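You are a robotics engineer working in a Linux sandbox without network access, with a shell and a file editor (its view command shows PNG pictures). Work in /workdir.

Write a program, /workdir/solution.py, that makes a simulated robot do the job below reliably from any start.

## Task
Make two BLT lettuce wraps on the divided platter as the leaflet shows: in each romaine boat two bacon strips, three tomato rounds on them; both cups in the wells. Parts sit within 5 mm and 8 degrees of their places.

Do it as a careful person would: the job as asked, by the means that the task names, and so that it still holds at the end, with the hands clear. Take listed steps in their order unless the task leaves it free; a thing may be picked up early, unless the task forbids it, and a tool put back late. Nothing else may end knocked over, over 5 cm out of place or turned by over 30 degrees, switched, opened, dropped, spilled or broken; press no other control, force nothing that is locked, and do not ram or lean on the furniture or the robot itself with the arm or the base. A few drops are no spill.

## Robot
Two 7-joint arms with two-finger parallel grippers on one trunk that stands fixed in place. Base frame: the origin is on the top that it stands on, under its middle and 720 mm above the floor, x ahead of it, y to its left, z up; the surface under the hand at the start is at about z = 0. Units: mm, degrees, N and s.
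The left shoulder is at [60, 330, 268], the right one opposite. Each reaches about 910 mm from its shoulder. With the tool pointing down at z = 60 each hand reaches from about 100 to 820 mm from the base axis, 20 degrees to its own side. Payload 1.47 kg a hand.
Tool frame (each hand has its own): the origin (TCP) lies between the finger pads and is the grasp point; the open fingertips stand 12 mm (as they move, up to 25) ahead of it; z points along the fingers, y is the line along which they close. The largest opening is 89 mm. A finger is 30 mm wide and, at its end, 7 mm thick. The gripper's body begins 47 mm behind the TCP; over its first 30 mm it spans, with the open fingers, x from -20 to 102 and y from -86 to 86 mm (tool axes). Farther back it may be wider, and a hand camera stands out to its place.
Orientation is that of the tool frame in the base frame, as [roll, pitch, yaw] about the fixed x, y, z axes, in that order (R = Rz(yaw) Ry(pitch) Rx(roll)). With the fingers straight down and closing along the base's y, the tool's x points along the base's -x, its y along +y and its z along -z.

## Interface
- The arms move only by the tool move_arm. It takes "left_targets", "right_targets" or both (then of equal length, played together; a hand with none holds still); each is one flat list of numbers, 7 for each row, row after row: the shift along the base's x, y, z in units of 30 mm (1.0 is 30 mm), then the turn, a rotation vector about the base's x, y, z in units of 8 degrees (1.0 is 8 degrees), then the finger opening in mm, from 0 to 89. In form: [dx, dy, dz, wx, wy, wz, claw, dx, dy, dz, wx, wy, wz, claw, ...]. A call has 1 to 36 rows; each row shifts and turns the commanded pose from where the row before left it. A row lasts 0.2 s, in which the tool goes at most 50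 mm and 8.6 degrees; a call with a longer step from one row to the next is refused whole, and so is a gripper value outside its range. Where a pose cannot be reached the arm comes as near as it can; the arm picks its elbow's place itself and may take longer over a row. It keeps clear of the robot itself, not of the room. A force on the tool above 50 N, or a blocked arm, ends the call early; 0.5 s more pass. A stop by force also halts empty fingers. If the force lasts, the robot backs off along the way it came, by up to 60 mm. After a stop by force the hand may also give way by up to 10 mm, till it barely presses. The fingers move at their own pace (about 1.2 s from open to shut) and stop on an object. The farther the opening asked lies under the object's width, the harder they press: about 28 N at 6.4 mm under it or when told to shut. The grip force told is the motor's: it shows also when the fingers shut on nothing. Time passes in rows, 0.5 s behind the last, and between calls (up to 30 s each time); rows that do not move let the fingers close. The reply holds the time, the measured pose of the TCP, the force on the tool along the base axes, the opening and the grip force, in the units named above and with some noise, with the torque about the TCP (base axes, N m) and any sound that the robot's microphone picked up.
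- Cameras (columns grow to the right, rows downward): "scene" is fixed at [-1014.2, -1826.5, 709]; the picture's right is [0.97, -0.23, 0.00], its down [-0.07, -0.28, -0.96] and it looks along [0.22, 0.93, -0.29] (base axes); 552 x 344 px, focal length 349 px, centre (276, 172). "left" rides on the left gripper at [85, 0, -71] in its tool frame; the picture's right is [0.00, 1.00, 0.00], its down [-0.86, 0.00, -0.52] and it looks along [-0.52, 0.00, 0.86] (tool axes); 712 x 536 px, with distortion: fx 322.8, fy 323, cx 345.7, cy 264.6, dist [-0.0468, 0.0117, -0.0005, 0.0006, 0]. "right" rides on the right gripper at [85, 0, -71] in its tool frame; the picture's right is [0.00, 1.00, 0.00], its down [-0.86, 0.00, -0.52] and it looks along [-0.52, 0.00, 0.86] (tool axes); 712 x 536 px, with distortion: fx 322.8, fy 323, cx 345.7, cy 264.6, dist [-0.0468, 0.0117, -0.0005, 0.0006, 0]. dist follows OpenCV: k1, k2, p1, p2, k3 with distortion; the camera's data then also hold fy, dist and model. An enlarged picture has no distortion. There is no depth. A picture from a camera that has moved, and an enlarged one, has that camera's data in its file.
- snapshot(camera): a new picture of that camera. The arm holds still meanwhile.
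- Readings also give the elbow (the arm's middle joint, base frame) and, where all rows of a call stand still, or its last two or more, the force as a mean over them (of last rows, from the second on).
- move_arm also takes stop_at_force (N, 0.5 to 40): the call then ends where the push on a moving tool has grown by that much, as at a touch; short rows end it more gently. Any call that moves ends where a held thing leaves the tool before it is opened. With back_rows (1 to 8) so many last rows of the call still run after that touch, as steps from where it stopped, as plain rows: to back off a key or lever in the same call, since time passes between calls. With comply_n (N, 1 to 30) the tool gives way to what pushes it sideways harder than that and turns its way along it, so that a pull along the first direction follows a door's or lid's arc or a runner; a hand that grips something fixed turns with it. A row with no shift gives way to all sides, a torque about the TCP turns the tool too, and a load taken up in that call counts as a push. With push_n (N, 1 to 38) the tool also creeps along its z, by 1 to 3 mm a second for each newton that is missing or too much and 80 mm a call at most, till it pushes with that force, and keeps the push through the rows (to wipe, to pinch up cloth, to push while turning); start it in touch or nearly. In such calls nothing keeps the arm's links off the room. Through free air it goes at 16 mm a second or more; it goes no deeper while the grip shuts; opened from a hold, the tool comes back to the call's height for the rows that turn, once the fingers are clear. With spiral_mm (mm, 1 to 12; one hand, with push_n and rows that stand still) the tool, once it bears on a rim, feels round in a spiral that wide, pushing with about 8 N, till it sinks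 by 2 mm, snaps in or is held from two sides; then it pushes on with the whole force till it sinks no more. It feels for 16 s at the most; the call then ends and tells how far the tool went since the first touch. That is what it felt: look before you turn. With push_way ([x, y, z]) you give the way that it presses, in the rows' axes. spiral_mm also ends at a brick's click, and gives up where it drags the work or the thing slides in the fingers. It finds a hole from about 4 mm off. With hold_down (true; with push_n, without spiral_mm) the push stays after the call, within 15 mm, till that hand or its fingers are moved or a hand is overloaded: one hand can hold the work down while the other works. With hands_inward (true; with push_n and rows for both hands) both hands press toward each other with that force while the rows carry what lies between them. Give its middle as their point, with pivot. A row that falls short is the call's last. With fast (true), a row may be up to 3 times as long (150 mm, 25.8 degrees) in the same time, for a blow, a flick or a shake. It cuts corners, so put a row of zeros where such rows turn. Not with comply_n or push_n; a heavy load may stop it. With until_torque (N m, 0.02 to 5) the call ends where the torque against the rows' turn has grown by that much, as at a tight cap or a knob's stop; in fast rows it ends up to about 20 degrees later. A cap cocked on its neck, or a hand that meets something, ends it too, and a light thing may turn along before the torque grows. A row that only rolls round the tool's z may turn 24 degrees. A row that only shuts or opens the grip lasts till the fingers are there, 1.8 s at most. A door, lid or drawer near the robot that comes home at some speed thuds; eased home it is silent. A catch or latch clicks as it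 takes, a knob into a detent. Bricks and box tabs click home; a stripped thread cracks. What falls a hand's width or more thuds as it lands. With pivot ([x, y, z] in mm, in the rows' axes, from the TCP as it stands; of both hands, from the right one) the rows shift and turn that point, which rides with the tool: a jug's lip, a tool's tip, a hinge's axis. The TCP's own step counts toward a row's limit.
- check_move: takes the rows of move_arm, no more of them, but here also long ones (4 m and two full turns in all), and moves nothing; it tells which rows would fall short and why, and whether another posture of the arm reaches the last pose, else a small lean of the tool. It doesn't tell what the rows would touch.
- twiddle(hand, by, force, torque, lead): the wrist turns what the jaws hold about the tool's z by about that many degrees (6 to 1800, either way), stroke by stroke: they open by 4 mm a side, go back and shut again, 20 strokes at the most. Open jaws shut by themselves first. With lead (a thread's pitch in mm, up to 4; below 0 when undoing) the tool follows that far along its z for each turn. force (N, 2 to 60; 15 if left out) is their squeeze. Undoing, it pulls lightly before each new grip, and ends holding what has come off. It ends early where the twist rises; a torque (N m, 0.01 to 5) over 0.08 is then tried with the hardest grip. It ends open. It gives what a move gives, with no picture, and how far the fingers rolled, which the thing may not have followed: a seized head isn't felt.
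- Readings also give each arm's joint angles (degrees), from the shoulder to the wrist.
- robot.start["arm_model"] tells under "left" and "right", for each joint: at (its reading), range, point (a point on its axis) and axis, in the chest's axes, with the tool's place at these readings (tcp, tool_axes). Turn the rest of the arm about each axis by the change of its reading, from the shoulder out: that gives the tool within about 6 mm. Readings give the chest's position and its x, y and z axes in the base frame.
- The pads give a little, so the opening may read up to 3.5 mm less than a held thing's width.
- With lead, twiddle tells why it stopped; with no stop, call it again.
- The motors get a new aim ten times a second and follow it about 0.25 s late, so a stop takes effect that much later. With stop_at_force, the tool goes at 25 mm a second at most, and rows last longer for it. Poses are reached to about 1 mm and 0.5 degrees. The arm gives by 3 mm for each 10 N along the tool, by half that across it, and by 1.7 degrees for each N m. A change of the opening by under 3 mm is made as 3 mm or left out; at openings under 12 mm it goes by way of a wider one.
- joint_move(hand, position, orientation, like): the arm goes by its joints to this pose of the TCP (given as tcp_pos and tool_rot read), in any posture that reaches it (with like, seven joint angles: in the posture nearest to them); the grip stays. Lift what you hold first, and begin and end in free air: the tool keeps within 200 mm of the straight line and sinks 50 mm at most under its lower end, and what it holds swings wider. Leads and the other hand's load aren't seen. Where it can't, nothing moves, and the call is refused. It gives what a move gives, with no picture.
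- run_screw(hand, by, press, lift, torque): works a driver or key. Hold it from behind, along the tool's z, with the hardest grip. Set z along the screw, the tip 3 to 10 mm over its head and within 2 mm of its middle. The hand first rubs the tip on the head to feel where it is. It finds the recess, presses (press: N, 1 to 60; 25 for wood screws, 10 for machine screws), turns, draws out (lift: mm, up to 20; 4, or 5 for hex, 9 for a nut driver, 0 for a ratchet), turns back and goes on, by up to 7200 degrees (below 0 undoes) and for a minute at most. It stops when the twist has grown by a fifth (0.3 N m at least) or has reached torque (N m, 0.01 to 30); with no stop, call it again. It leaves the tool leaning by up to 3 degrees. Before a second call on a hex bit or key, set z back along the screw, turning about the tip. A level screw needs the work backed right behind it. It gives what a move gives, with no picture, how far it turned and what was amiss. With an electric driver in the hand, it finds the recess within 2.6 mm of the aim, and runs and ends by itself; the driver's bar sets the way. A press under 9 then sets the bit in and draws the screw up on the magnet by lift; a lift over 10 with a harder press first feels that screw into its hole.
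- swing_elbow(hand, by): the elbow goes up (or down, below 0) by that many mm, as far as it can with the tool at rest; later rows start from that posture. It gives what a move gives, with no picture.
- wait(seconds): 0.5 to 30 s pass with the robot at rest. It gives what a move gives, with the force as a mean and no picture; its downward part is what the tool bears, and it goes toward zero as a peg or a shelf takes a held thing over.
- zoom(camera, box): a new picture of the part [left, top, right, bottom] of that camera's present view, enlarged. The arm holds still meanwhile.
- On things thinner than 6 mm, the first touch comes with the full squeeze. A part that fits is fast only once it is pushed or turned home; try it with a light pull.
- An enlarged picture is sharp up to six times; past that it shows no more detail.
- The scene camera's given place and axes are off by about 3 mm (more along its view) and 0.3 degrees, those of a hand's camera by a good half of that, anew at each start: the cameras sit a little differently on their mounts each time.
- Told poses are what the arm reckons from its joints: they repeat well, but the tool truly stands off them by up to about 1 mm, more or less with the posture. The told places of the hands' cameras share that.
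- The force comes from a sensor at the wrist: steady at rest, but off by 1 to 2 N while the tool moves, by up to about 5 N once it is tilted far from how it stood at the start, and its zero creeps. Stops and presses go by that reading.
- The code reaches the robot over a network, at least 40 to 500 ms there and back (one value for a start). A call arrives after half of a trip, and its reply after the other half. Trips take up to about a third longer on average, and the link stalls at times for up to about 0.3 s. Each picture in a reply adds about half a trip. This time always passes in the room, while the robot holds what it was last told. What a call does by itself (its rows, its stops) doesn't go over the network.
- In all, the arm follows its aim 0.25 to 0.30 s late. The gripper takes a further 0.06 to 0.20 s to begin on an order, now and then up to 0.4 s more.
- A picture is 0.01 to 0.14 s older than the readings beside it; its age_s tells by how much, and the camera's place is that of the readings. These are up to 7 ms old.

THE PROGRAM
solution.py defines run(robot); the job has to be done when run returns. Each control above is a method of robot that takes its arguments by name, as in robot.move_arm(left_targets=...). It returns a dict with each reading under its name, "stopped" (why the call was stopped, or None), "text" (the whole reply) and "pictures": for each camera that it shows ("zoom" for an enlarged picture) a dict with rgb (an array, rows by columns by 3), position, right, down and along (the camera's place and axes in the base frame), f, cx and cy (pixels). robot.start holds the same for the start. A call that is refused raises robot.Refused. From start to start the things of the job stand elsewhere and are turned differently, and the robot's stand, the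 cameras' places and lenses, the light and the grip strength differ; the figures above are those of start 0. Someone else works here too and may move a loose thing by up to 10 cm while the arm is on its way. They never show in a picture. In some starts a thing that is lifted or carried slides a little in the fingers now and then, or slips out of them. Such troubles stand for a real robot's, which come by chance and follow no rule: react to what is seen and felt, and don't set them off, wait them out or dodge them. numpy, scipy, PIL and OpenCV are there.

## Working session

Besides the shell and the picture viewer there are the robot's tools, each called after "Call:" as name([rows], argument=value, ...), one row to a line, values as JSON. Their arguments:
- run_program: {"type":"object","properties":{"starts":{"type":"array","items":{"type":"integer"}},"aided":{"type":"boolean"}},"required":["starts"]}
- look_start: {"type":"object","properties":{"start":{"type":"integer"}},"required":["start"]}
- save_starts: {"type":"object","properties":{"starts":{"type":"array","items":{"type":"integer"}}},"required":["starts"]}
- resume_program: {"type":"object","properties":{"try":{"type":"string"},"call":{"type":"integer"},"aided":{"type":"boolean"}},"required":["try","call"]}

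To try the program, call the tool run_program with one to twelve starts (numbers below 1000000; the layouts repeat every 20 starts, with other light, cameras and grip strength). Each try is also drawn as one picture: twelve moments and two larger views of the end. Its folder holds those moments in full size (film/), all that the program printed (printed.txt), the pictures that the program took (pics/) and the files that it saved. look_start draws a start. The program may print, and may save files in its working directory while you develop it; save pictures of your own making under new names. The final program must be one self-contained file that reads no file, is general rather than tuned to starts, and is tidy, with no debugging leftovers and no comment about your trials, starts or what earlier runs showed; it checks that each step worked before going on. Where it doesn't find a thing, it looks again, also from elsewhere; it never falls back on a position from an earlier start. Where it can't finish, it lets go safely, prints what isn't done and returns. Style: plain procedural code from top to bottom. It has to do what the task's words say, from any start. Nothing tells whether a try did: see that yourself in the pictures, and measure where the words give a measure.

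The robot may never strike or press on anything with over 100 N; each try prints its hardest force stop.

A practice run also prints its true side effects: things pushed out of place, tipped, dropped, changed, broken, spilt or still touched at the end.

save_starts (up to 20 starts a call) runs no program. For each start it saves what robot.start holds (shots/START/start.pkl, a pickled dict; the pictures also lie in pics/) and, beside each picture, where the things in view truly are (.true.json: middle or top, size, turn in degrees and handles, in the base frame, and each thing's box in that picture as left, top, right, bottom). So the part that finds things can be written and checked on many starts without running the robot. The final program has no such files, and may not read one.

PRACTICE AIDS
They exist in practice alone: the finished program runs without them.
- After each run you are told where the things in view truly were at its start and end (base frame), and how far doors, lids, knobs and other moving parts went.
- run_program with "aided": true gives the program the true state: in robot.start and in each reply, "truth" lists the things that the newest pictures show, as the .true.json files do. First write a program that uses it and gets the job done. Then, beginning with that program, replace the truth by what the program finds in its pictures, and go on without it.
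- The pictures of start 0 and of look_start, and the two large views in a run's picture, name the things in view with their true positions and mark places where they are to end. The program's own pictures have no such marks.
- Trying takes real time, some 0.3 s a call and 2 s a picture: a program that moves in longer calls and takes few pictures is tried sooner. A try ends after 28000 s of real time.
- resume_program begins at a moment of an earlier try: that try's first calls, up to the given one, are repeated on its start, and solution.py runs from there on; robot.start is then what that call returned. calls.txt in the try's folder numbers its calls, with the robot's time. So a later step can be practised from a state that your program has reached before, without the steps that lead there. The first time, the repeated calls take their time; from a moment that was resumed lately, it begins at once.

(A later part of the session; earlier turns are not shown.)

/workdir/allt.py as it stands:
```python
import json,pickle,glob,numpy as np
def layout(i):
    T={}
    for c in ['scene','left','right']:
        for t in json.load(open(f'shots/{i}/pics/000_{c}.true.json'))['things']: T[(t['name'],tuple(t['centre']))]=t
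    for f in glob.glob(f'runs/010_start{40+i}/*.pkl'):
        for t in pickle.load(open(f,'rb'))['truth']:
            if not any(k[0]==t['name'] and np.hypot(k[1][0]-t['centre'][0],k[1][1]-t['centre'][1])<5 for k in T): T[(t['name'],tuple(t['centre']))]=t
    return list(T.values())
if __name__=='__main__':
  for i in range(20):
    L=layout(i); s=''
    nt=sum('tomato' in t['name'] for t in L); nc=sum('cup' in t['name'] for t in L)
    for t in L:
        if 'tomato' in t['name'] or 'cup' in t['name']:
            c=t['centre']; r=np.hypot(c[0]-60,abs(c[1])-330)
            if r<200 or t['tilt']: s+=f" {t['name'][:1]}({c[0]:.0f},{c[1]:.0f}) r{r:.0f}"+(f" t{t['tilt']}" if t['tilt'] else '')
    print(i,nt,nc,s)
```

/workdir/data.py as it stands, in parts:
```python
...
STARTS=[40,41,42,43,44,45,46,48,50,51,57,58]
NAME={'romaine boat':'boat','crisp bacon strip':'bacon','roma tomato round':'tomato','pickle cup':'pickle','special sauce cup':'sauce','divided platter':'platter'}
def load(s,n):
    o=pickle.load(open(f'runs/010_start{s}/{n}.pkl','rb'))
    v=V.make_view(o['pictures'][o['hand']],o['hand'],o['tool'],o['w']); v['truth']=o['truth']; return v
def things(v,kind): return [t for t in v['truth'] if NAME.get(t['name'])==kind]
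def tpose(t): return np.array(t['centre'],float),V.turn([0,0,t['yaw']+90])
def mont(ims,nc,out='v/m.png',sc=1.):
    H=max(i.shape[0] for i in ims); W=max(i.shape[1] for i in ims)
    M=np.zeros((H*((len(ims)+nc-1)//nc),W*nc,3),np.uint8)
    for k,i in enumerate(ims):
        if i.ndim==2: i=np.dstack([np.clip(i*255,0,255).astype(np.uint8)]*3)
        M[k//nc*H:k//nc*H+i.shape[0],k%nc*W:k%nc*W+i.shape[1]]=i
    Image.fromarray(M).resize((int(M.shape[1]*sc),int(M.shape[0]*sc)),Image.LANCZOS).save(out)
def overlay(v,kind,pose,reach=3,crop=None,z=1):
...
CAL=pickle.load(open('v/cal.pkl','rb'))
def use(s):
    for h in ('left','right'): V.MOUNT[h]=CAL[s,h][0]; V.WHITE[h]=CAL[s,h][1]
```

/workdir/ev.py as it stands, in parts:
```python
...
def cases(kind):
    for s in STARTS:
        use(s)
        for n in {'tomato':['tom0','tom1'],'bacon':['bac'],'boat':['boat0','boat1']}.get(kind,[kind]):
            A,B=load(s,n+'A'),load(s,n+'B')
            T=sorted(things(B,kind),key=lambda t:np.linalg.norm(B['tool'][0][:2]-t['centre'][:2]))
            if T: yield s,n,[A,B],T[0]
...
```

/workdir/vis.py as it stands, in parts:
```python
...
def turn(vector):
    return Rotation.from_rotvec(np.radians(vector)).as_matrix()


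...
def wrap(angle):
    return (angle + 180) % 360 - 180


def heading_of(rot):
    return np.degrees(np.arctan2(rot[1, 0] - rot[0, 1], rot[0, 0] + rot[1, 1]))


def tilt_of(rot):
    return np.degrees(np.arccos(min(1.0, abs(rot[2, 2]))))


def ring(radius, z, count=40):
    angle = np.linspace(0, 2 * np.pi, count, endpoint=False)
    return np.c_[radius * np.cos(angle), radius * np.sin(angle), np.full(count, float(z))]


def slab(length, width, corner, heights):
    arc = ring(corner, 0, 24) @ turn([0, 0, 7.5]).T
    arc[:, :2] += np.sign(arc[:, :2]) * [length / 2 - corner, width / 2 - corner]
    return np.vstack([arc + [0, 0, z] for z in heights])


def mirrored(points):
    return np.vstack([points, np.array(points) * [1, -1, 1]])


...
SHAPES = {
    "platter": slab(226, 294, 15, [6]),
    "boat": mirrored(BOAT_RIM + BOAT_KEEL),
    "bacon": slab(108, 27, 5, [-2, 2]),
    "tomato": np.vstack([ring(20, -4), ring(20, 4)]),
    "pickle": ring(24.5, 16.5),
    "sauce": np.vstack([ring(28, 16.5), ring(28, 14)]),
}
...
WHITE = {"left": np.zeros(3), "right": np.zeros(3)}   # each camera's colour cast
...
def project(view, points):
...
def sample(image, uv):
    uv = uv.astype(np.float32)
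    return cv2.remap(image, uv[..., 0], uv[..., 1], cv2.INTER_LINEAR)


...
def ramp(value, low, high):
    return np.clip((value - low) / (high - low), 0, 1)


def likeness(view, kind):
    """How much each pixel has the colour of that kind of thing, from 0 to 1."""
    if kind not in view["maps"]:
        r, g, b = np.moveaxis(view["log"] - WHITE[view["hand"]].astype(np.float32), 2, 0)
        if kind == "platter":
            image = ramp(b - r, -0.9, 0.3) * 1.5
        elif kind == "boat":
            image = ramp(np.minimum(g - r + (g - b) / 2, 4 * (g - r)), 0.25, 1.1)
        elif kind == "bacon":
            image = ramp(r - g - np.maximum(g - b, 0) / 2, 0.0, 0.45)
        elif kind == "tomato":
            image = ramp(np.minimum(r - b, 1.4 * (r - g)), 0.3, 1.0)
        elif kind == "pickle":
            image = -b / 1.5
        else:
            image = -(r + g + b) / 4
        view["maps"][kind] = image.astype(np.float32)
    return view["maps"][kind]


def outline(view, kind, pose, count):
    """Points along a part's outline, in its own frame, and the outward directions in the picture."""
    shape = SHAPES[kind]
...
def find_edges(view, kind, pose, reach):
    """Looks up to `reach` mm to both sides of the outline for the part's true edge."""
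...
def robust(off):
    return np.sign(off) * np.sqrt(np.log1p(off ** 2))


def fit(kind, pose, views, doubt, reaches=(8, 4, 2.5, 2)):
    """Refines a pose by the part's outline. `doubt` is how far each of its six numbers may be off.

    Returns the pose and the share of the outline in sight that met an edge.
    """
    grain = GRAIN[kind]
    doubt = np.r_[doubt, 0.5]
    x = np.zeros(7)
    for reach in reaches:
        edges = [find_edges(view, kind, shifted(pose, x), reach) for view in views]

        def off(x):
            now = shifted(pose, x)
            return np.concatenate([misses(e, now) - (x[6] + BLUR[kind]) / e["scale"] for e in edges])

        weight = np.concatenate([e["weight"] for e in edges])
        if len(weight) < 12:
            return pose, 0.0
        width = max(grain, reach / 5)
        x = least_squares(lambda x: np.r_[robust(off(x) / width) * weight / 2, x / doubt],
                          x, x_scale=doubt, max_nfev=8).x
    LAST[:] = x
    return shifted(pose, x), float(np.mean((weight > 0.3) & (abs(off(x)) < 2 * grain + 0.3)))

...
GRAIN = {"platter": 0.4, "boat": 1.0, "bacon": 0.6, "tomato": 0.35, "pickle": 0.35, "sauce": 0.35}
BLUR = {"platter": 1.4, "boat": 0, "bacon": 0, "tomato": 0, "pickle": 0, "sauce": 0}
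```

View /workdir/v/m.png

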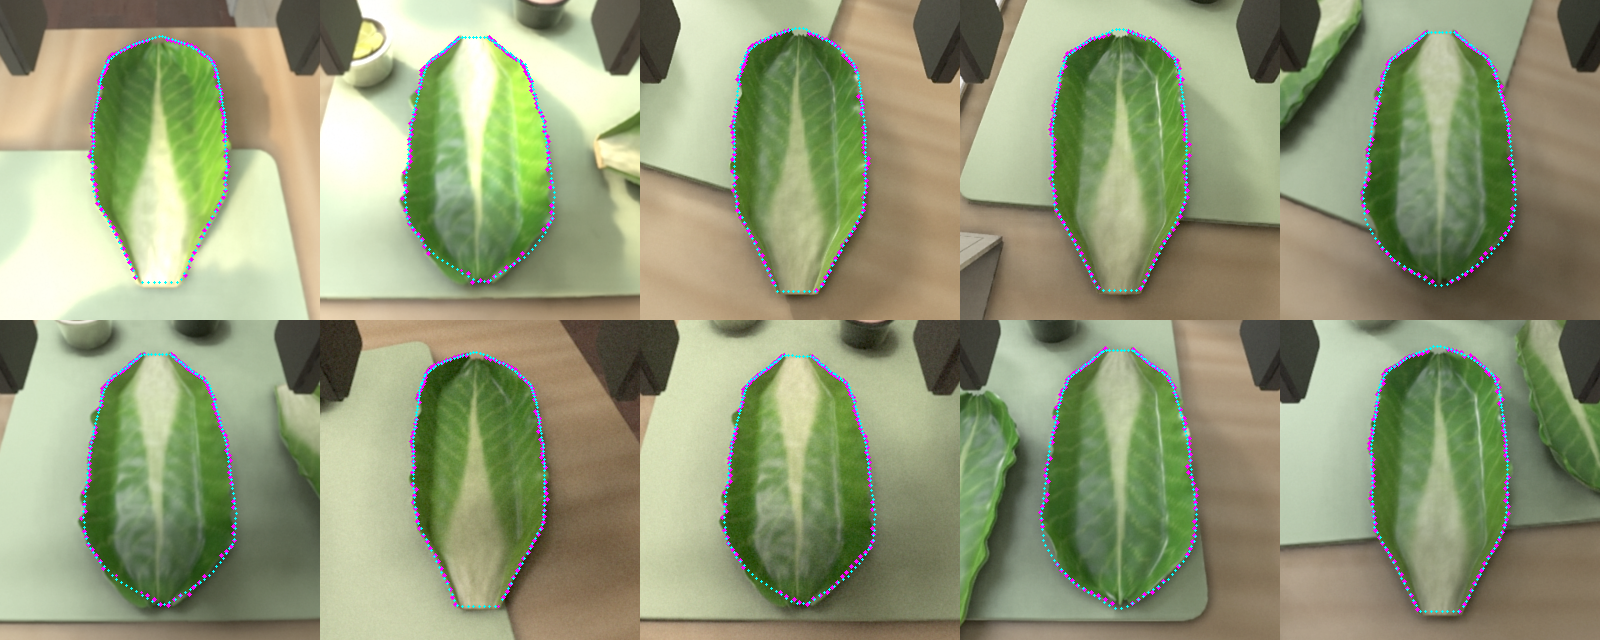

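View /workdir/v/m2.png

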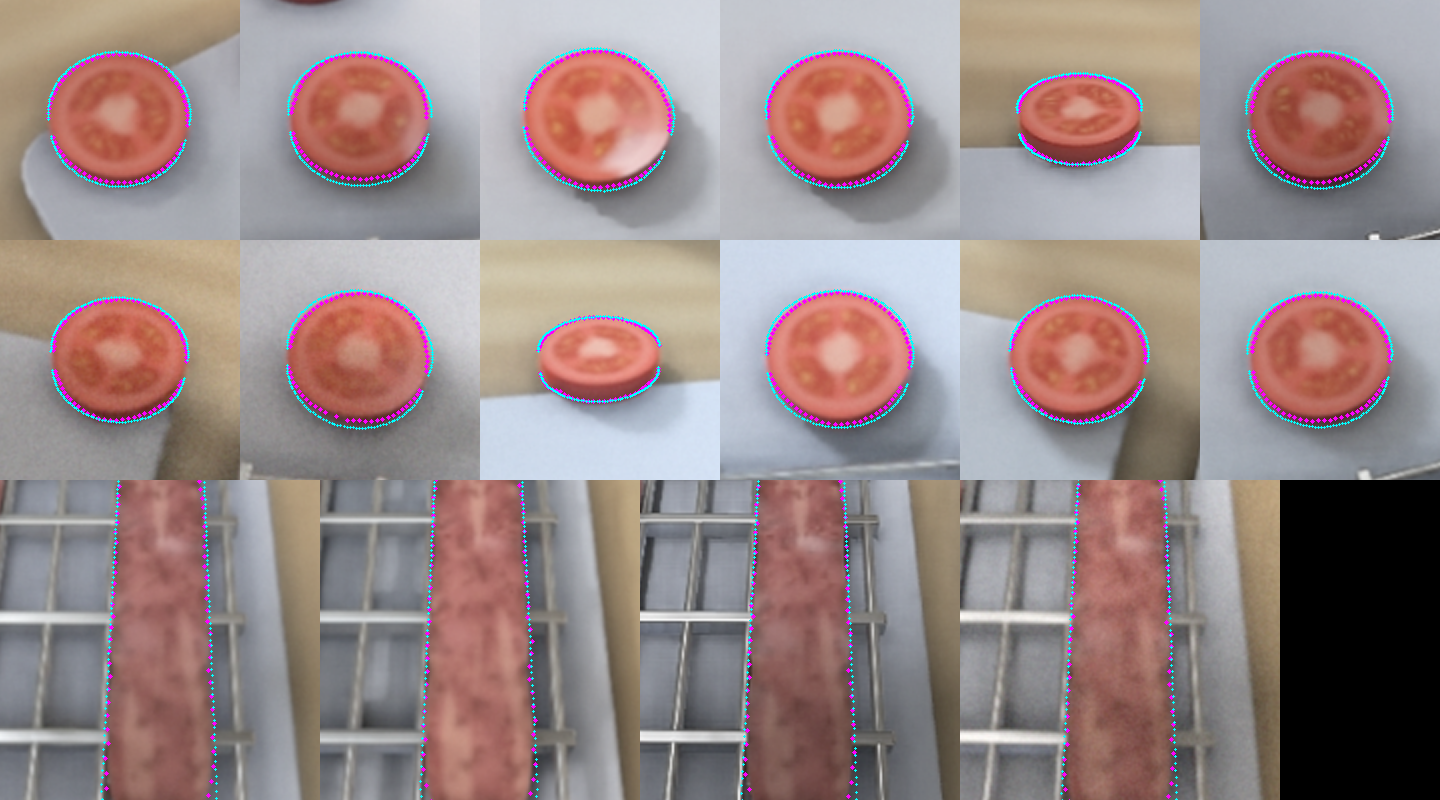

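```bash
cd /workdir && cat > learn.py <<'E'
from data import *
from scipy.optimize import least_squares
np.set_printoptions(precision=1,suppress=True,linewidth=170)
def gather(kind,names,maxd=330):
    G=[]
    for s in STARTS:
        for n in names:
            use(s); v=load(s,n)
            for t in things(v,kind):
                p,R=tpose(t); p=p+CAL[s,v['hand']][2]*[1,1,0]
                if t['tilt'] or np.linalg.norm(p-v['position'])>maxd: continue
                G.append((s,v,(p,R)))
    return G
def learn(kind,G,make,x0,sd,reach=(4,3,2.5),w=.7):
    x=np.array(x0,float)
    for rc in reach:
        V.SHAPES[kind]=make(x[1:]); E=[]
        for s,v,T in G:
            use(s); e=V.find_edges(v,kind,T,rc); k=e['weight']>.3
            if k.sum()>15: E.append((s,v,T,{a:e[a][k] for a in('uv','outward','scale')}))
        def f(x):
            sh=make(x[1:]); r=[]
            for s,v,T,e in E:
                use(s); uv=V.project(v,sh@T[1].T+T[0])
                d=((e['uv']*e['outward']).sum(1)-(e['outward']@uv.T).max(1)-x[0])/e['scale']
                A=e['outward']; r.append(d-A@np.linalg.solve(A.T@A+np.eye(2)*len(d)*lam,A.T@d))
            return np.concatenate(r)
        lam=.5
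        x=least_squares(lambda x:np.r_[V.robust(f(x)/w),(x-x0)/sd],x,max_nfev=8,diff_step=None).x
    V.SHAPES[kind]=make(x[1:]); print(kind,len(E),x,'mean abs %.2f'%np.mean(np.minimum(2,abs(f(x))))); return x
E
cat > t.py <<'E'
from learn import *
G=gather('tomato',['tom0A','tom0B','tom1A','tom1B','bacB'])
def setm(fn):
    for s,v,T in G:
        r,g,b=np.moveaxis(v['log']-CAL[s,v['hand']][1],2,0); v['maps']['tomato']=fn(r,g,b).astype(np.float32)
mk=lambda x:np.vstack([V.ring(x[0],4),V.ring(x[1],x[2]),V.ring(x[3],-4)])
for nm,fn in (('cur',lambda r,g,b:V.ramp(np.minimum(r-b,1.4*(r-g)),.3,1)),('low',lambda r,g,b:V.ramp(r-g-np.maximum(g-b,0)/2,0,.45)),('rg',lambda r,g,b:V.ramp(r-g,0.1,.8))):
    setm(fn); print(nm,end=' '); learn('tomato',G,mk,[0,19.5,19.8,0,19],np.array([1,1,1,2,1]))
G=gather('bacon',['tom1A','tom1B','bacA','bacB','pl90right'])
learn('bacon',G,lambda x:V.slab(x[0],x[1],x[2],[x[3],x[4]]),[0,108,27,5,-2,2],np.array([1,2,2,3,1,1]))
G=gather('pickle',['pickleA','pickleB','sauceA','sauceB'])
learn('pickle',G,lambda x:V.ring(x[0],x[1]),[0,24.5,16.5],np.array([1,1,1]))
G=gather('sauce',['pickleA','pickleB','sauceA','sauceB'])
learn('sauce',G,lambda x:np.vstack([V.ring(x[0],x[1]),V.ring(x[0],x[2])]),[0,28,16.5,14],np.array([1,1,1,1]))
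G=gather('boat',['boat0A','boat0B','boat1A','boat1B','pickleA','sauceA','ovL'],400)
A=[-98,-75,-55,-30,0,30,55,70,85,98]; W=[12,26,38,42,45,45,44,39,25,3]; Z=[-3,4,10,11,12,12,12,12,12,12]
def mk(x):
    a=np.array(A,float); a[0]=x[20]; a[-1]=x[21]
    return V.mirrored(np.vstack([np.c_[a,x[:10],x[10:20]],[(-96,10,-13),(-50,24,-13),(0,28,-13),(50,26,-13),(75,12,-13)]]))
x=learn('boat',G,mk,[0]+W+Z+[-98,98],np.r_[1,[3]*10,[4]*10,2,2],(6,4,3),1.2); print(mk(x[1:])[:10].tolist())
E
time python3 t.py
```

```text
cur tomato 267 [-0.9 19.3 19.7  0.8 18.7] mean abs 0.34
low tomato 268 [ 0.1 19.5 20.1  1.  19.1] mean abs 0.30
rg tomato 268 [-0.4 19.3 19.9  0.9 18.9] mean abs 0.31
bacon 171 [  0.5 106.4  25.3   7.6  -1.4   0.8] mean abs 0.50
pickle 35 [-0.3 24.  16.4] mean abs 0.31
sauce 44 [-0.5 27.6 16.  12.6] mean abs 0.30
boat 107 [ -0.3  10.1  23.4  37.3  41.5  43.8  44.2  42.7  39.4  25.7   9.9  -3.2   2.6   5.6   9.6  13.1   9.3  12.1   9.9   9.6   3.3 -97.3  98. ] mean abs 0.86
[[-97.30306038101651, 10.07430534570425, -3.2217520483472404], [-75.0, 23.4133712184461, 2.5696117546366795], [-55.0, 37.28810235882269, 5.617192111172685], [-30.0, 41.45344540041576, 9.574326044969407], [0.0, 43.77353716851409, 13.051676386115219], [30.0, 44.235791322748334, 9.294691403115568], [55.0, 42.73214848426767, 12.106089123246965], [70.0, 39.42149279446619, 9.866871907509912], [85.0, 25.70182676890814, 9.620019733006256], [98.0057087892721, 9.899927847057405, 3.274794092039973]]
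real	0m23.631s
user	0m33.813s
sys	0m1.004s
```

```bash
cd /workdir && python3 - <<'E'
import re
s=open('vis.py').read()
s=re.sub(r'BOAT_RIM = .*?\nSHAPES','''BOAT_RIM = [(-97.5, 10.3, -3), (-55, 37, 6), (-30, 41.5, 9.5), (0, 43.8, 11.5), (30, 44.3, 11),
            (55, 42.8, 11), (70, 39.2, 10.5), (85, 25.7, 9), (98, 9.7, 4)]
BOAT_KEEL = [(-96, 10, -13), (-50, 24, -13), (0, 28, -13), (50, 26, -13), (75, 12, -13)]
SHAPES''',s,flags=re.S)
s=s.replace('slab(108, 27, 5, [-2, 2])','slab(106.5, 25.4, 7, [-1.3, 1])').replace('np.vstack([ring(20, -4), ring(20, 4)])','np.vstack([ring(18.7, -4), ring(19.7, 0.8), ring(19.3, 4)])')
s=s.replace('ring(24.5, 16.5)','ring(24, 16.4)').replace('np.vstack([ring(28, 16.5), ring(28, 14)])','np.vstack([ring(27.6, 16), ring(27.6, 12.6)])')
s=s.replace('"boat": 0, "bacon": 0, "tomato": 0, "pickle": 0, "sauce": 0}','"boat": -0.3, "bacon": 0.4, "tomato": -0.9, "pickle": -0.3, "sauce": -0.5}')
s=s.replace('doubt = np.r_[doubt, 0.5]','doubt = np.r_[doubt, 1.5]')
open('vis.py','w').write(s)
E
python3 ev.py tomato bacon pickle sauce boat
```

```text
40 tom0 0 [-2.3  1.5 -3.   1.2  0.   0.7  8.8]
42 tom0 15 [-0.7 -0.1 -0.8  0.8  0.   1.  10. ]
44 tom0 14 [-1.3  0.3 -1.5  2.7  0.   1.3  9.9]
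51 tom0 16 [ 0.7 -0.5  1.2  0.3 -0.   0.9 10. ]
57 tom0 0 [-3.3  0.4 -5.4  5.1 -0.   1.4  8.6]
tomato mean [-0.6  0.1 -0.9  2.2  0.   0.4  9.6] sd [1.  0.5 1.2 1.1 0.  0.4 0.6]
42 bac 0 [ 0.   2.  -2.3  1.9 -0.3  0.3 10. ]
43 bac 0 [ 0.9  1.4 -2.7  2.4  0.2  0.3 10. ]
46 bac 0 [-1.1 -0.3  2.6  3.  -0.2 -0.3 10. ]
bacon mean [ 0.2  0.8 -0.9  1.4  0.   0.3 10. ] sd [0.6 0.6 1.3 0.7 0.2 0.2 0. ]
41 pickle 23 [-0.9 -0.2  0.2 -0.1  0.   0.2  9.9]
44 pickle 0 [-1.1  0.4 -2.2  1.8 -0.   0.   9.2]
45 pickle 23 [-0.2  0.2 -0.   0.4 -0.   0.5 10. ]
50 pickle 17 [-0.4  0.4 -0.6  0.6 -0.   0.2  9.9]
pickle mean [-0.5  0.  -0.5  0.6  0.   0.1  9.7] sd [0.5 0.5 0.9 0.5 0.  0.3 0.3]
sauce mean [-0.2 -0.3  0.2  0.7  0.   0.1 10. ] sd [0.4 0.5 0.8 0.5 0.  0.2 0.1]
40 boat0 7 [-0.3  0.8 -1.7  0.5  0.   0.   8.9]
41 boat0 9 [-0.6 -0.5 -0.3 -2.8  0.5 -0.1  8.2]
43 boat0 9 [-0.9  0.3 -0.4 -1.6  0.8  0.1  8.8]
45 boat0 4 [ 0.5 -0.6  0.8  0.4 -0.4  0.2  8.7]
46 boat1 0 [-0.5 -0.1 -2.1  0.8 -0.4  0.4  8.4]
48 boat0 10 [ 0.1 -0.4  1.2 -1.5  0.1 -0.2  8.8]
50 boat0 11 [ 0.8 -1.  -0.6 -1.7  0.5  0.1  8.7]
51 boat0 11 [-0.9  0.5 -0.2 -0.8  0.9  0.3  8.3]
57 boat0 7 [ 0.9 -0.1  1.5 -1.5  0.2 -0.5  8.2]
boat mean [-0.3  0.2 -0.1  0.4  0.1  0.1  8.5] sd [0.6 0.7 0.9 1.3 0.5 0.2 0.2]
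```

```bash
cd /workdir && cat > t.py <<'E'
from ev import *
ims=[]
for s,n,vs,t in cases('tomato'):
    if (s,n) in ((40,'tom0'),(57,'tom0'),(44,'tom0')):
        T=tpose(t); p,q=V.fit('tomato',T,vs,[15,15,6,12,12,10]); print(p[0]-T[0],q,CAL[s,'right'])
        ims+=[overlay(v,'tomato',P,3,130,3) for v in vs for P in (T,p)]
mont(ims,4)
E
python3 t.py
```

```text
[-1.6  1.3 -3. ] 0.8680555555555556 (array([ 0.5,  0.9, -2.1,  0.1,  0.1, -0.1]), array([ 0.,  0., -0.], dtype=float32), array([ 0.7, -0.2, -0. ]))
[-0.7  0.4 -1.6] 0.9930555555555556 (array([ 0.7,  0.2,  1.5,  0. ,  0. , -0. ]), array([-0.1,  0. ,  0.1], dtype=float32), array([0.7, 0.2, 0. ]))
[-1.9  0.9 -5.4] 0.8472222222222222 (array([ 0.5,  1.5, -1.3,  0.1,  0.1, -0. ]), array([-0.,  0.,  0.], dtype=float32), array([ 1.4,  0.4, -0. ]))
```

View /workdir/v/m.png

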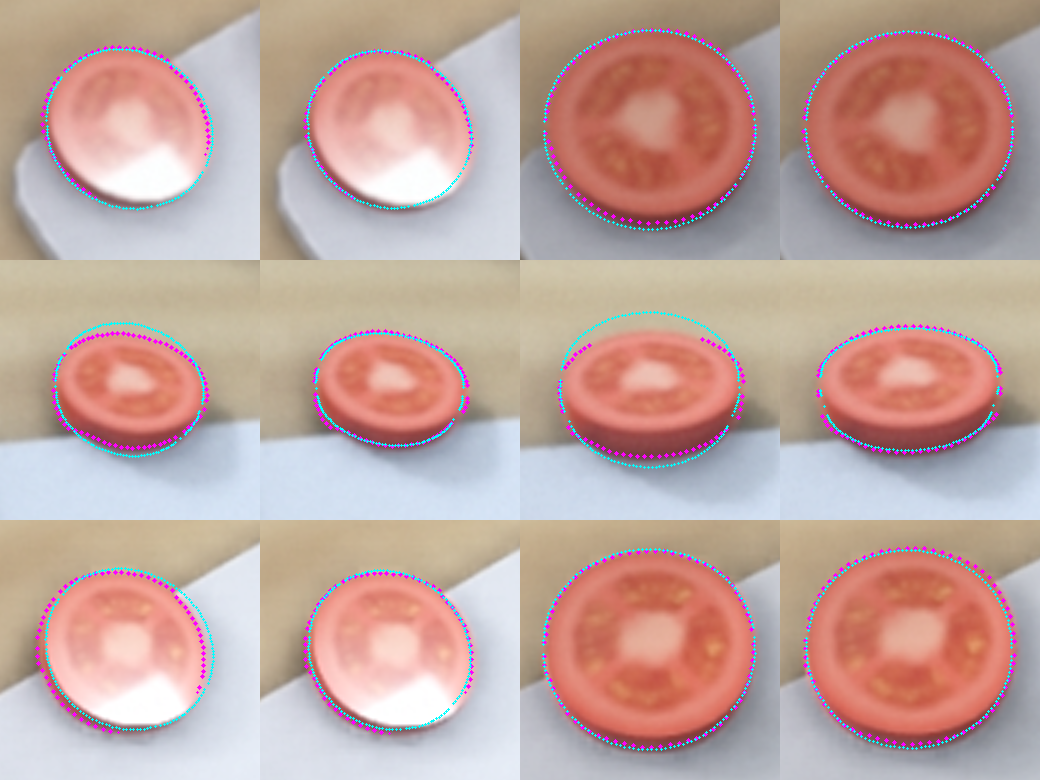

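```bash
cd /workdir && cat > t.py <<'E'
from ev import *
C=list(cases('tomato'))
low=lambda r,g,b:V.ramp(r-g-np.maximum(g-b,0)/2,0,.45)
cur=lambda r,g,b:V.ramp(np.minimum(r-b,1.4*(r-g)),.3,1)
for nm,fn,sh,bl in (('cur',cur,(18.7,19.7,19.3),-.9),('low',low,(19.1,20.1,19.5),.1),('lin',lambda r,g,b:V.ramp(r-g-np.maximum(g-b,0)/2,0,.8)*1.3,(18.9,19.9,19.3),-.4),('lin2',lambda r,g,b:V.ramp(r-g-np.maximum(g-b,0)/4,0.05,.8)*1.3,(18.9,19.9,19.3),-.4)):
    V.SHAPES['tomato']=np.vstack([V.ring(sh[0],-4),V.ring(sh[1],.9),V.ring(sh[2],4)]); V.BLUR['tomato']=bl; X=[]
    for s,n,vs,t in C:
        use(s)
        for v in vs:
            r,g,b=np.moveaxis(v['log']-CAL[s,v['hand']][1],2,0); v['maps']['tomato']=fn(r,g,b).astype(np.float32)
        T=tpose(t); p,q=V.fit('tomato',T,vs,[15,15,6,12,12,10]); X.append(np.r_[p[0]-T[0]-CAL[s,'right'][2],V.tilt_of(p[1])-t['tilt'],V.LAST[6],q*10])
    X=np.array(X); print(nm,X.mean(0),X.std(0),abs(X).max(0))
E
python3 t.py
```

```text
cur [-0.6  0.1 -0.9  2.2  0.4  9.6] [1.  0.5 1.2 1.2 0.4 0.6] [ 3.3  1.5  5.5  5.3  1.4 10. ]
low [-0.4  0.1 -0.7  1.4  0.3 10. ] [0.8 0.4 1.  1.1 0.2 0.1] [ 2.4  1.1  4.2  5.4  0.7 10. ]
lin [-0.5  0.1 -0.7  2.4  0.6  9.9] [0.8 0.4 1.1 1.5 0.2 0.2] [ 2.3  1.1  4.2  5.   1.1 10. ]
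lin2 [-0.6  0.1 -0.8  2.3  0.5  9.9] [0.8 0.4 1.1 1.4 0.2 0.2] [ 2.4  1.2  4.4  4.5  1.  10. ]
```

```bash
cd /workdir && python3 - <<'E'
s=open('vis.py').read()
s=s.replace('image = ramp(np.minimum(r - b, 1.4 * (r - g)), 0.3, 1.0)','image = 1.3 * ramp(r - g - np.maximum(g - b, 0) / 2, 0.0, 0.8)')
s=s.replace('ring(18.7, -4), ring(19.7, 0.8), ring(19.3, 4)','ring(19, -4), ring(19.9, 0.8), ring(19.3, 4)').replace('"tomato": -0.9','"tomato": 0.1')
s=s.replace('''        elif kind == "pickle":
            image = -b / 1.5
        else:
''','''        elif kind == "pickle":
            image = -b / 1.5
        elif kind == "tomato flesh":
            image = ramp(np.minimum(r - b, 1.4 * (r - g)), 0.5, 0.85)
        elif kind == "bacon meat":
            image = ramp(r - g - abs(g - b - 0.05), 0.1, 0.3) * ramp(r - b, 1.0, 0.75)
        elif kind == "olive":
            image = ramp(g - b, 0.35, 0.55) * ramp(abs(r - g), 0.25, 0.12)
        else:
''')
s+='''

# ---------------------------------------------------------------- searching

CELL = 2.0
GRID = np.stack(np.meshgrid(np.arange(40, 660, CELL), np.arange(-720, 720, CELL), indexing="ij"), -1)
# colour map, usual height of the middle, headings to try, depth of the template inside and outside the outline,
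# least score
SEARCH = {
    "platter": ("platter", 7, range(-90, 90, 3), (2, 8), (2, 8), 0.2),
    "boat": ("boat", 21, range(0, 360, 8), (2, 22), (3, 10), 0.4),
    "bacon": ("bacon meat", 15, range(0, 180, 8), (2, 14), (2, 6), 0.35),
    "tomato": ("tomato flesh", 12, [0], (3, 20), (2, 6), 0.3),
    "pickle": ("olive", 22, [0], (7, 24), (0, 6), 0.3),
    "sauce": ("sauce", 23, [0], (0, 5), (-26, -10), 0.25),
}


def search(kind, view):
    """Rough poses of the things of that kind in one picture, best first."""
    colour, height, headings, inner, outer, least = SEARCH[kind]
    shape = SHAPES[kind]
    plane = np.c_[GRID.reshape(-1, 2), np.full(GRID.size // 2, height + shape[:, 2].max())]
    uv = project(view, plane).reshape(GRID.shape)
    steep = np.linalg.norm(GRID - view["position"][:2], axis=2) < 1.35 * (view["position"][2] - height)
    free = sample(view["free"], uv) * steep.astype(np.float32)
    image = sample(likeness(view, colour), uv) * free
    half = int(np.linalg.norm(shape[:, :2], axis=1).max() / CELL) + 8
    best, best_heading = np.zeros(free.shape), np.zeros(free.shape)
    for heading in headings:
        corners = (shape @ turn([0, 0, heading]).T)[:, 1::-1] / CELL + half
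        body = np.zeros((2 * half + 1,) * 2, np.uint8)
        cv2.fillConvexPoly(body, cv2.convexHull(np.round(corners * 16).astype(np.int32)), 1, shift=4)
        depth = CELL * (cv2.distanceTransform(body, cv2.DIST_L2, 5) - cv2.distanceTransform(1 - body, cv2.DIST_L2, 5))
        means = []
        for band, low, high in ((depth, *inner), (-depth, *outer)):
            kernel = ((band > low) & (band <= high)).astype(np.float32)
            share = cv2.filter2D(free, -1, kernel / kernel.sum(), borderType=cv2.BORDER_CONSTANT)
            total = cv2.filter2D(image, -1, kernel / kernel.sum(), borderType=cv2.BORDER_CONSTANT)
            means.append(np.where(share > 0.6, total / np.maximum(share, 0.6), np.nan))
        score = np.nan_to_num(means[0] - means[1])
        best_heading[score > best] = heading
        best = np.maximum(best, score)
    found = []
    while best.max() > least and len(found) < 12:
        i, j = np.unravel_index(best.argmax(), best.shape)
        found.append((np.r_[GRID[i, j], height], turn([0, 0, best_heading[i, j]])))
        DEBUG.append(best.max())
        local = (GRID - GRID[i, j]) @ found[-1][1][:2, :2]
        best[np.all(abs(local) < 1.7 * shape[:, :2].max(0), axis=2)] = 0
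    return found

DEBUG = []
'''
open('vis.py','w').write(s)
E
cat > t.py <<'E'
from data import *
from allt import layout
import time,sys
np.set_printoptions(precision=2,suppress=True,linewidth=170)
for kind,names in (('platter',['ovL','ovR','pl90left']),('boat',['ovL','pl180left','pl0left','ovR']),('pickle',['ovL','pl180left','pl0left','ovR']),('sauce',['ovL','pl180left','pl0left','ovR']),('bacon',['ovR','pl180right','pl0right','ovL']),('tomato',['ovR','pl180right','pl0right','ovL'])):
  tp=[];fp=[];miss=[];t0=time.time();err=[]
  for s in STARTS:
    use(s); T=[t for t in layout(s-40) if NAME.get(t['name'])==kind]
    if kind=='platter': V.WHITE['left']=V.WHITE['right']=np.zeros(3)
    for n in names:
        v=load(s,n); V.DEBUG.clear(); F=V.search(kind,v); hit=set()
        for p,sc in zip(F,V.DEBUG):
            d=[np.linalg.norm(p[0][:2]-t['centre'][:2]) for t in T]; k=int(np.argmin(d))
            q=V.fit(kind,p,[v],[10,10,3,6,6,8])[1]
            if d[k]<15: tp.append((sc,q)); hit.add(k); err.append((d[k],abs(V.wrap((V.heading_of(p[1])-T[k]['yaw']-90)*(1 if kind=='boat' else 2)))))
            else: fp.append((s,n,p[0][:2].astype(int).tolist(),round(sc,2),round(q,2)))
        for k,t in enumerate(T):
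            c=np.array(t['centre']); 
            if k not in hit and n==names[0] and V.sample(v['free'],V.project(v,c[None])[None])[0,0]>.5: miss.append((s,n,t['centre']))
  tp=np.array(tp); print(kind,'%.2fs'%((time.time()-t0)/12/len(names)),len(tp),'score',np.percentile(tp[:,0],[0,10,50]),'q',np.percentile(tp[:,1],[0,10,50]),'err',np.max(err,0),'miss',miss)
  fp=[f for f in fp if f[4]>.5 and not (f[2][0]>450 and abs(f[2][1])<400)]; print('  FP',len(fp),[(a,b,c,float(d),float(e)) for a,b,c,d,e in sorted(fp,key=lambda f:-f[4])[:8]])
E
python3 t.py
```

```text
platter 2.02s 24 score [0.4  0.44 0.47] q [0.95 0.98 0.98] err [4.12 0.  ] miss [(40, 'ovL', [285.0, -100.0, 7.0]), (41, 'ovL', [285.0, -50.0, 7.0]), (42, 'ovL', [335.0, -50.0, 7.0]), (43, 'ovL', [335.0, -50.0, 7.0]), (44, 'ovL', [335.0, -50.0, 7.0]), (45, 'ovL', [335.0, -50.0, 7.0]), (48, 'ovL', [335.0, -50.0, 7.0]), (50, 'ovL', [335.0, -50.0, 7.0]), (51, 'ovL', [335.0, -50.0, 7.0]), (57, 'ovL', [285.0, -100.0, 7.0]), (58, 'ovL', [285.0, -50.0, 7.0])]
  FP 12 [(40, 'ovR', [304, -414], 0.31, 0.83), (57, 'ovR', [314, -412], 0.33, 0.79), (46, 'ovR', [352, -462], 0.33, 0.77), (45, 'ovR', [362, -364], 0.35, 0.76), (58, 'ovR', [316, -368], 0.32, 0.76), (48, 'ovR', [330, -376], 0.29, 0.74), (44, 'ovR', [362, -356], 0.33, 0.73), (51, 'ovR', [360, -362], 0.32, 0.72)]
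boat 1.75s 26 score [0.46 0.53 0.62] q [0.4  0.54 0.86] err [ 14.32 180.  ] miss []
  FP 1 [(57, 'pl0left', [320, 164], 0.51, 0.63)]
pickle 0.09s 29 score [0.36 0.5  0.94] q [0.08 0.39 1.  ] err [ 13.45 176.  ] miss []
  FP 0 []
sauce 0.32s 12 score [0.77 0.85 0.92] q [0.97 0.99 1.  ] err [  4. 166.] miss []
  FP 0 []
bacon 0.85s 94 score [0.8  0.95 0.98] q [0.64 0.94 0.99] err [13.04  8.  ] miss []
  FP 2 [(57, 'pl0right', [390, -330], 0.81, 0.89), (42, 'pl0right', [440, -272], 0.51, 0.84)]
tomato 0.20s 121 score [0.32 0.73 0.91] q [0.65 1.   1.  ] err [ 11.4 178. ] miss [(43, 'ovR', [319.0, -271.0, 12.0]), (45, 'ovR', [317.0, -257.0, 12.0]), (48, 'ovR', [305.0, -264.0, 12.0]), (50, 'ovR', [314.0, -286.0, 12.0]), (51, 'ovR', [307.0, -239.0, 12.0])]
  FP 0 []
```

```bash
cd /workdir && cat > t.py <<'E'
from data import *
ims=[]
def rect(v,c,z,half,res,img):
    g=np.arange(-half,half,res); G=np.stack(np.meshgrid(c[0]-g,c[1]-g,indexing='ij'),-1)
    uv=V.project(v,np.c_[G.reshape(-1,2),np.full(len(g)**2,z)]).reshape(G.shape); return V.sample(img,uv)
s=42; use(s)
for n in ('pl180left','pl0left'):
    v=load(s,n); p=tpose(things(v,'platter')[0])[0]+CAL[s,'left'][2]
    for z in (12,):
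        im=rect(v,p,z,95,.4,v['rgb']).astype(float); im=np.clip((im-im.mean())*2.5+140,0,255).astype(np.uint8)
        for a in (-52,52):
            for r in (24,30): cv2.circle(im,(int(95/.4*16),int((95-a)/.4*16)),int(r/.4*16),(255,0,0),1,cv2.LINE_AA,4)
        ims.append(im)
for s,n in ((43,'tom1A'),(40,'tom0A'),(48,'tom0A'),(40,'sauceA')):
    use(s); v=load(s,n); c=v['tool'][0]
    L=cv2.GaussianBlur(rect(v,c,12,140,1,v['log']),(0,0),1.2); gx,gy=np.gradient(L,axis=(0,1))
    e=V.ramp(np.hypot(gx,gy).max(2),.025,.06)
    im=rect(v,c,12,140,1,v['rgb']).copy(); im[...,2]=np.maximum(im[...,2],e*255); im[...,:2]=im[...,:2]*(1-e[...,None]); ims.append(cv2.resize(im,(475,475)))
mont(ims,3)
E
python3 t.py
```

```text
(no output)
```

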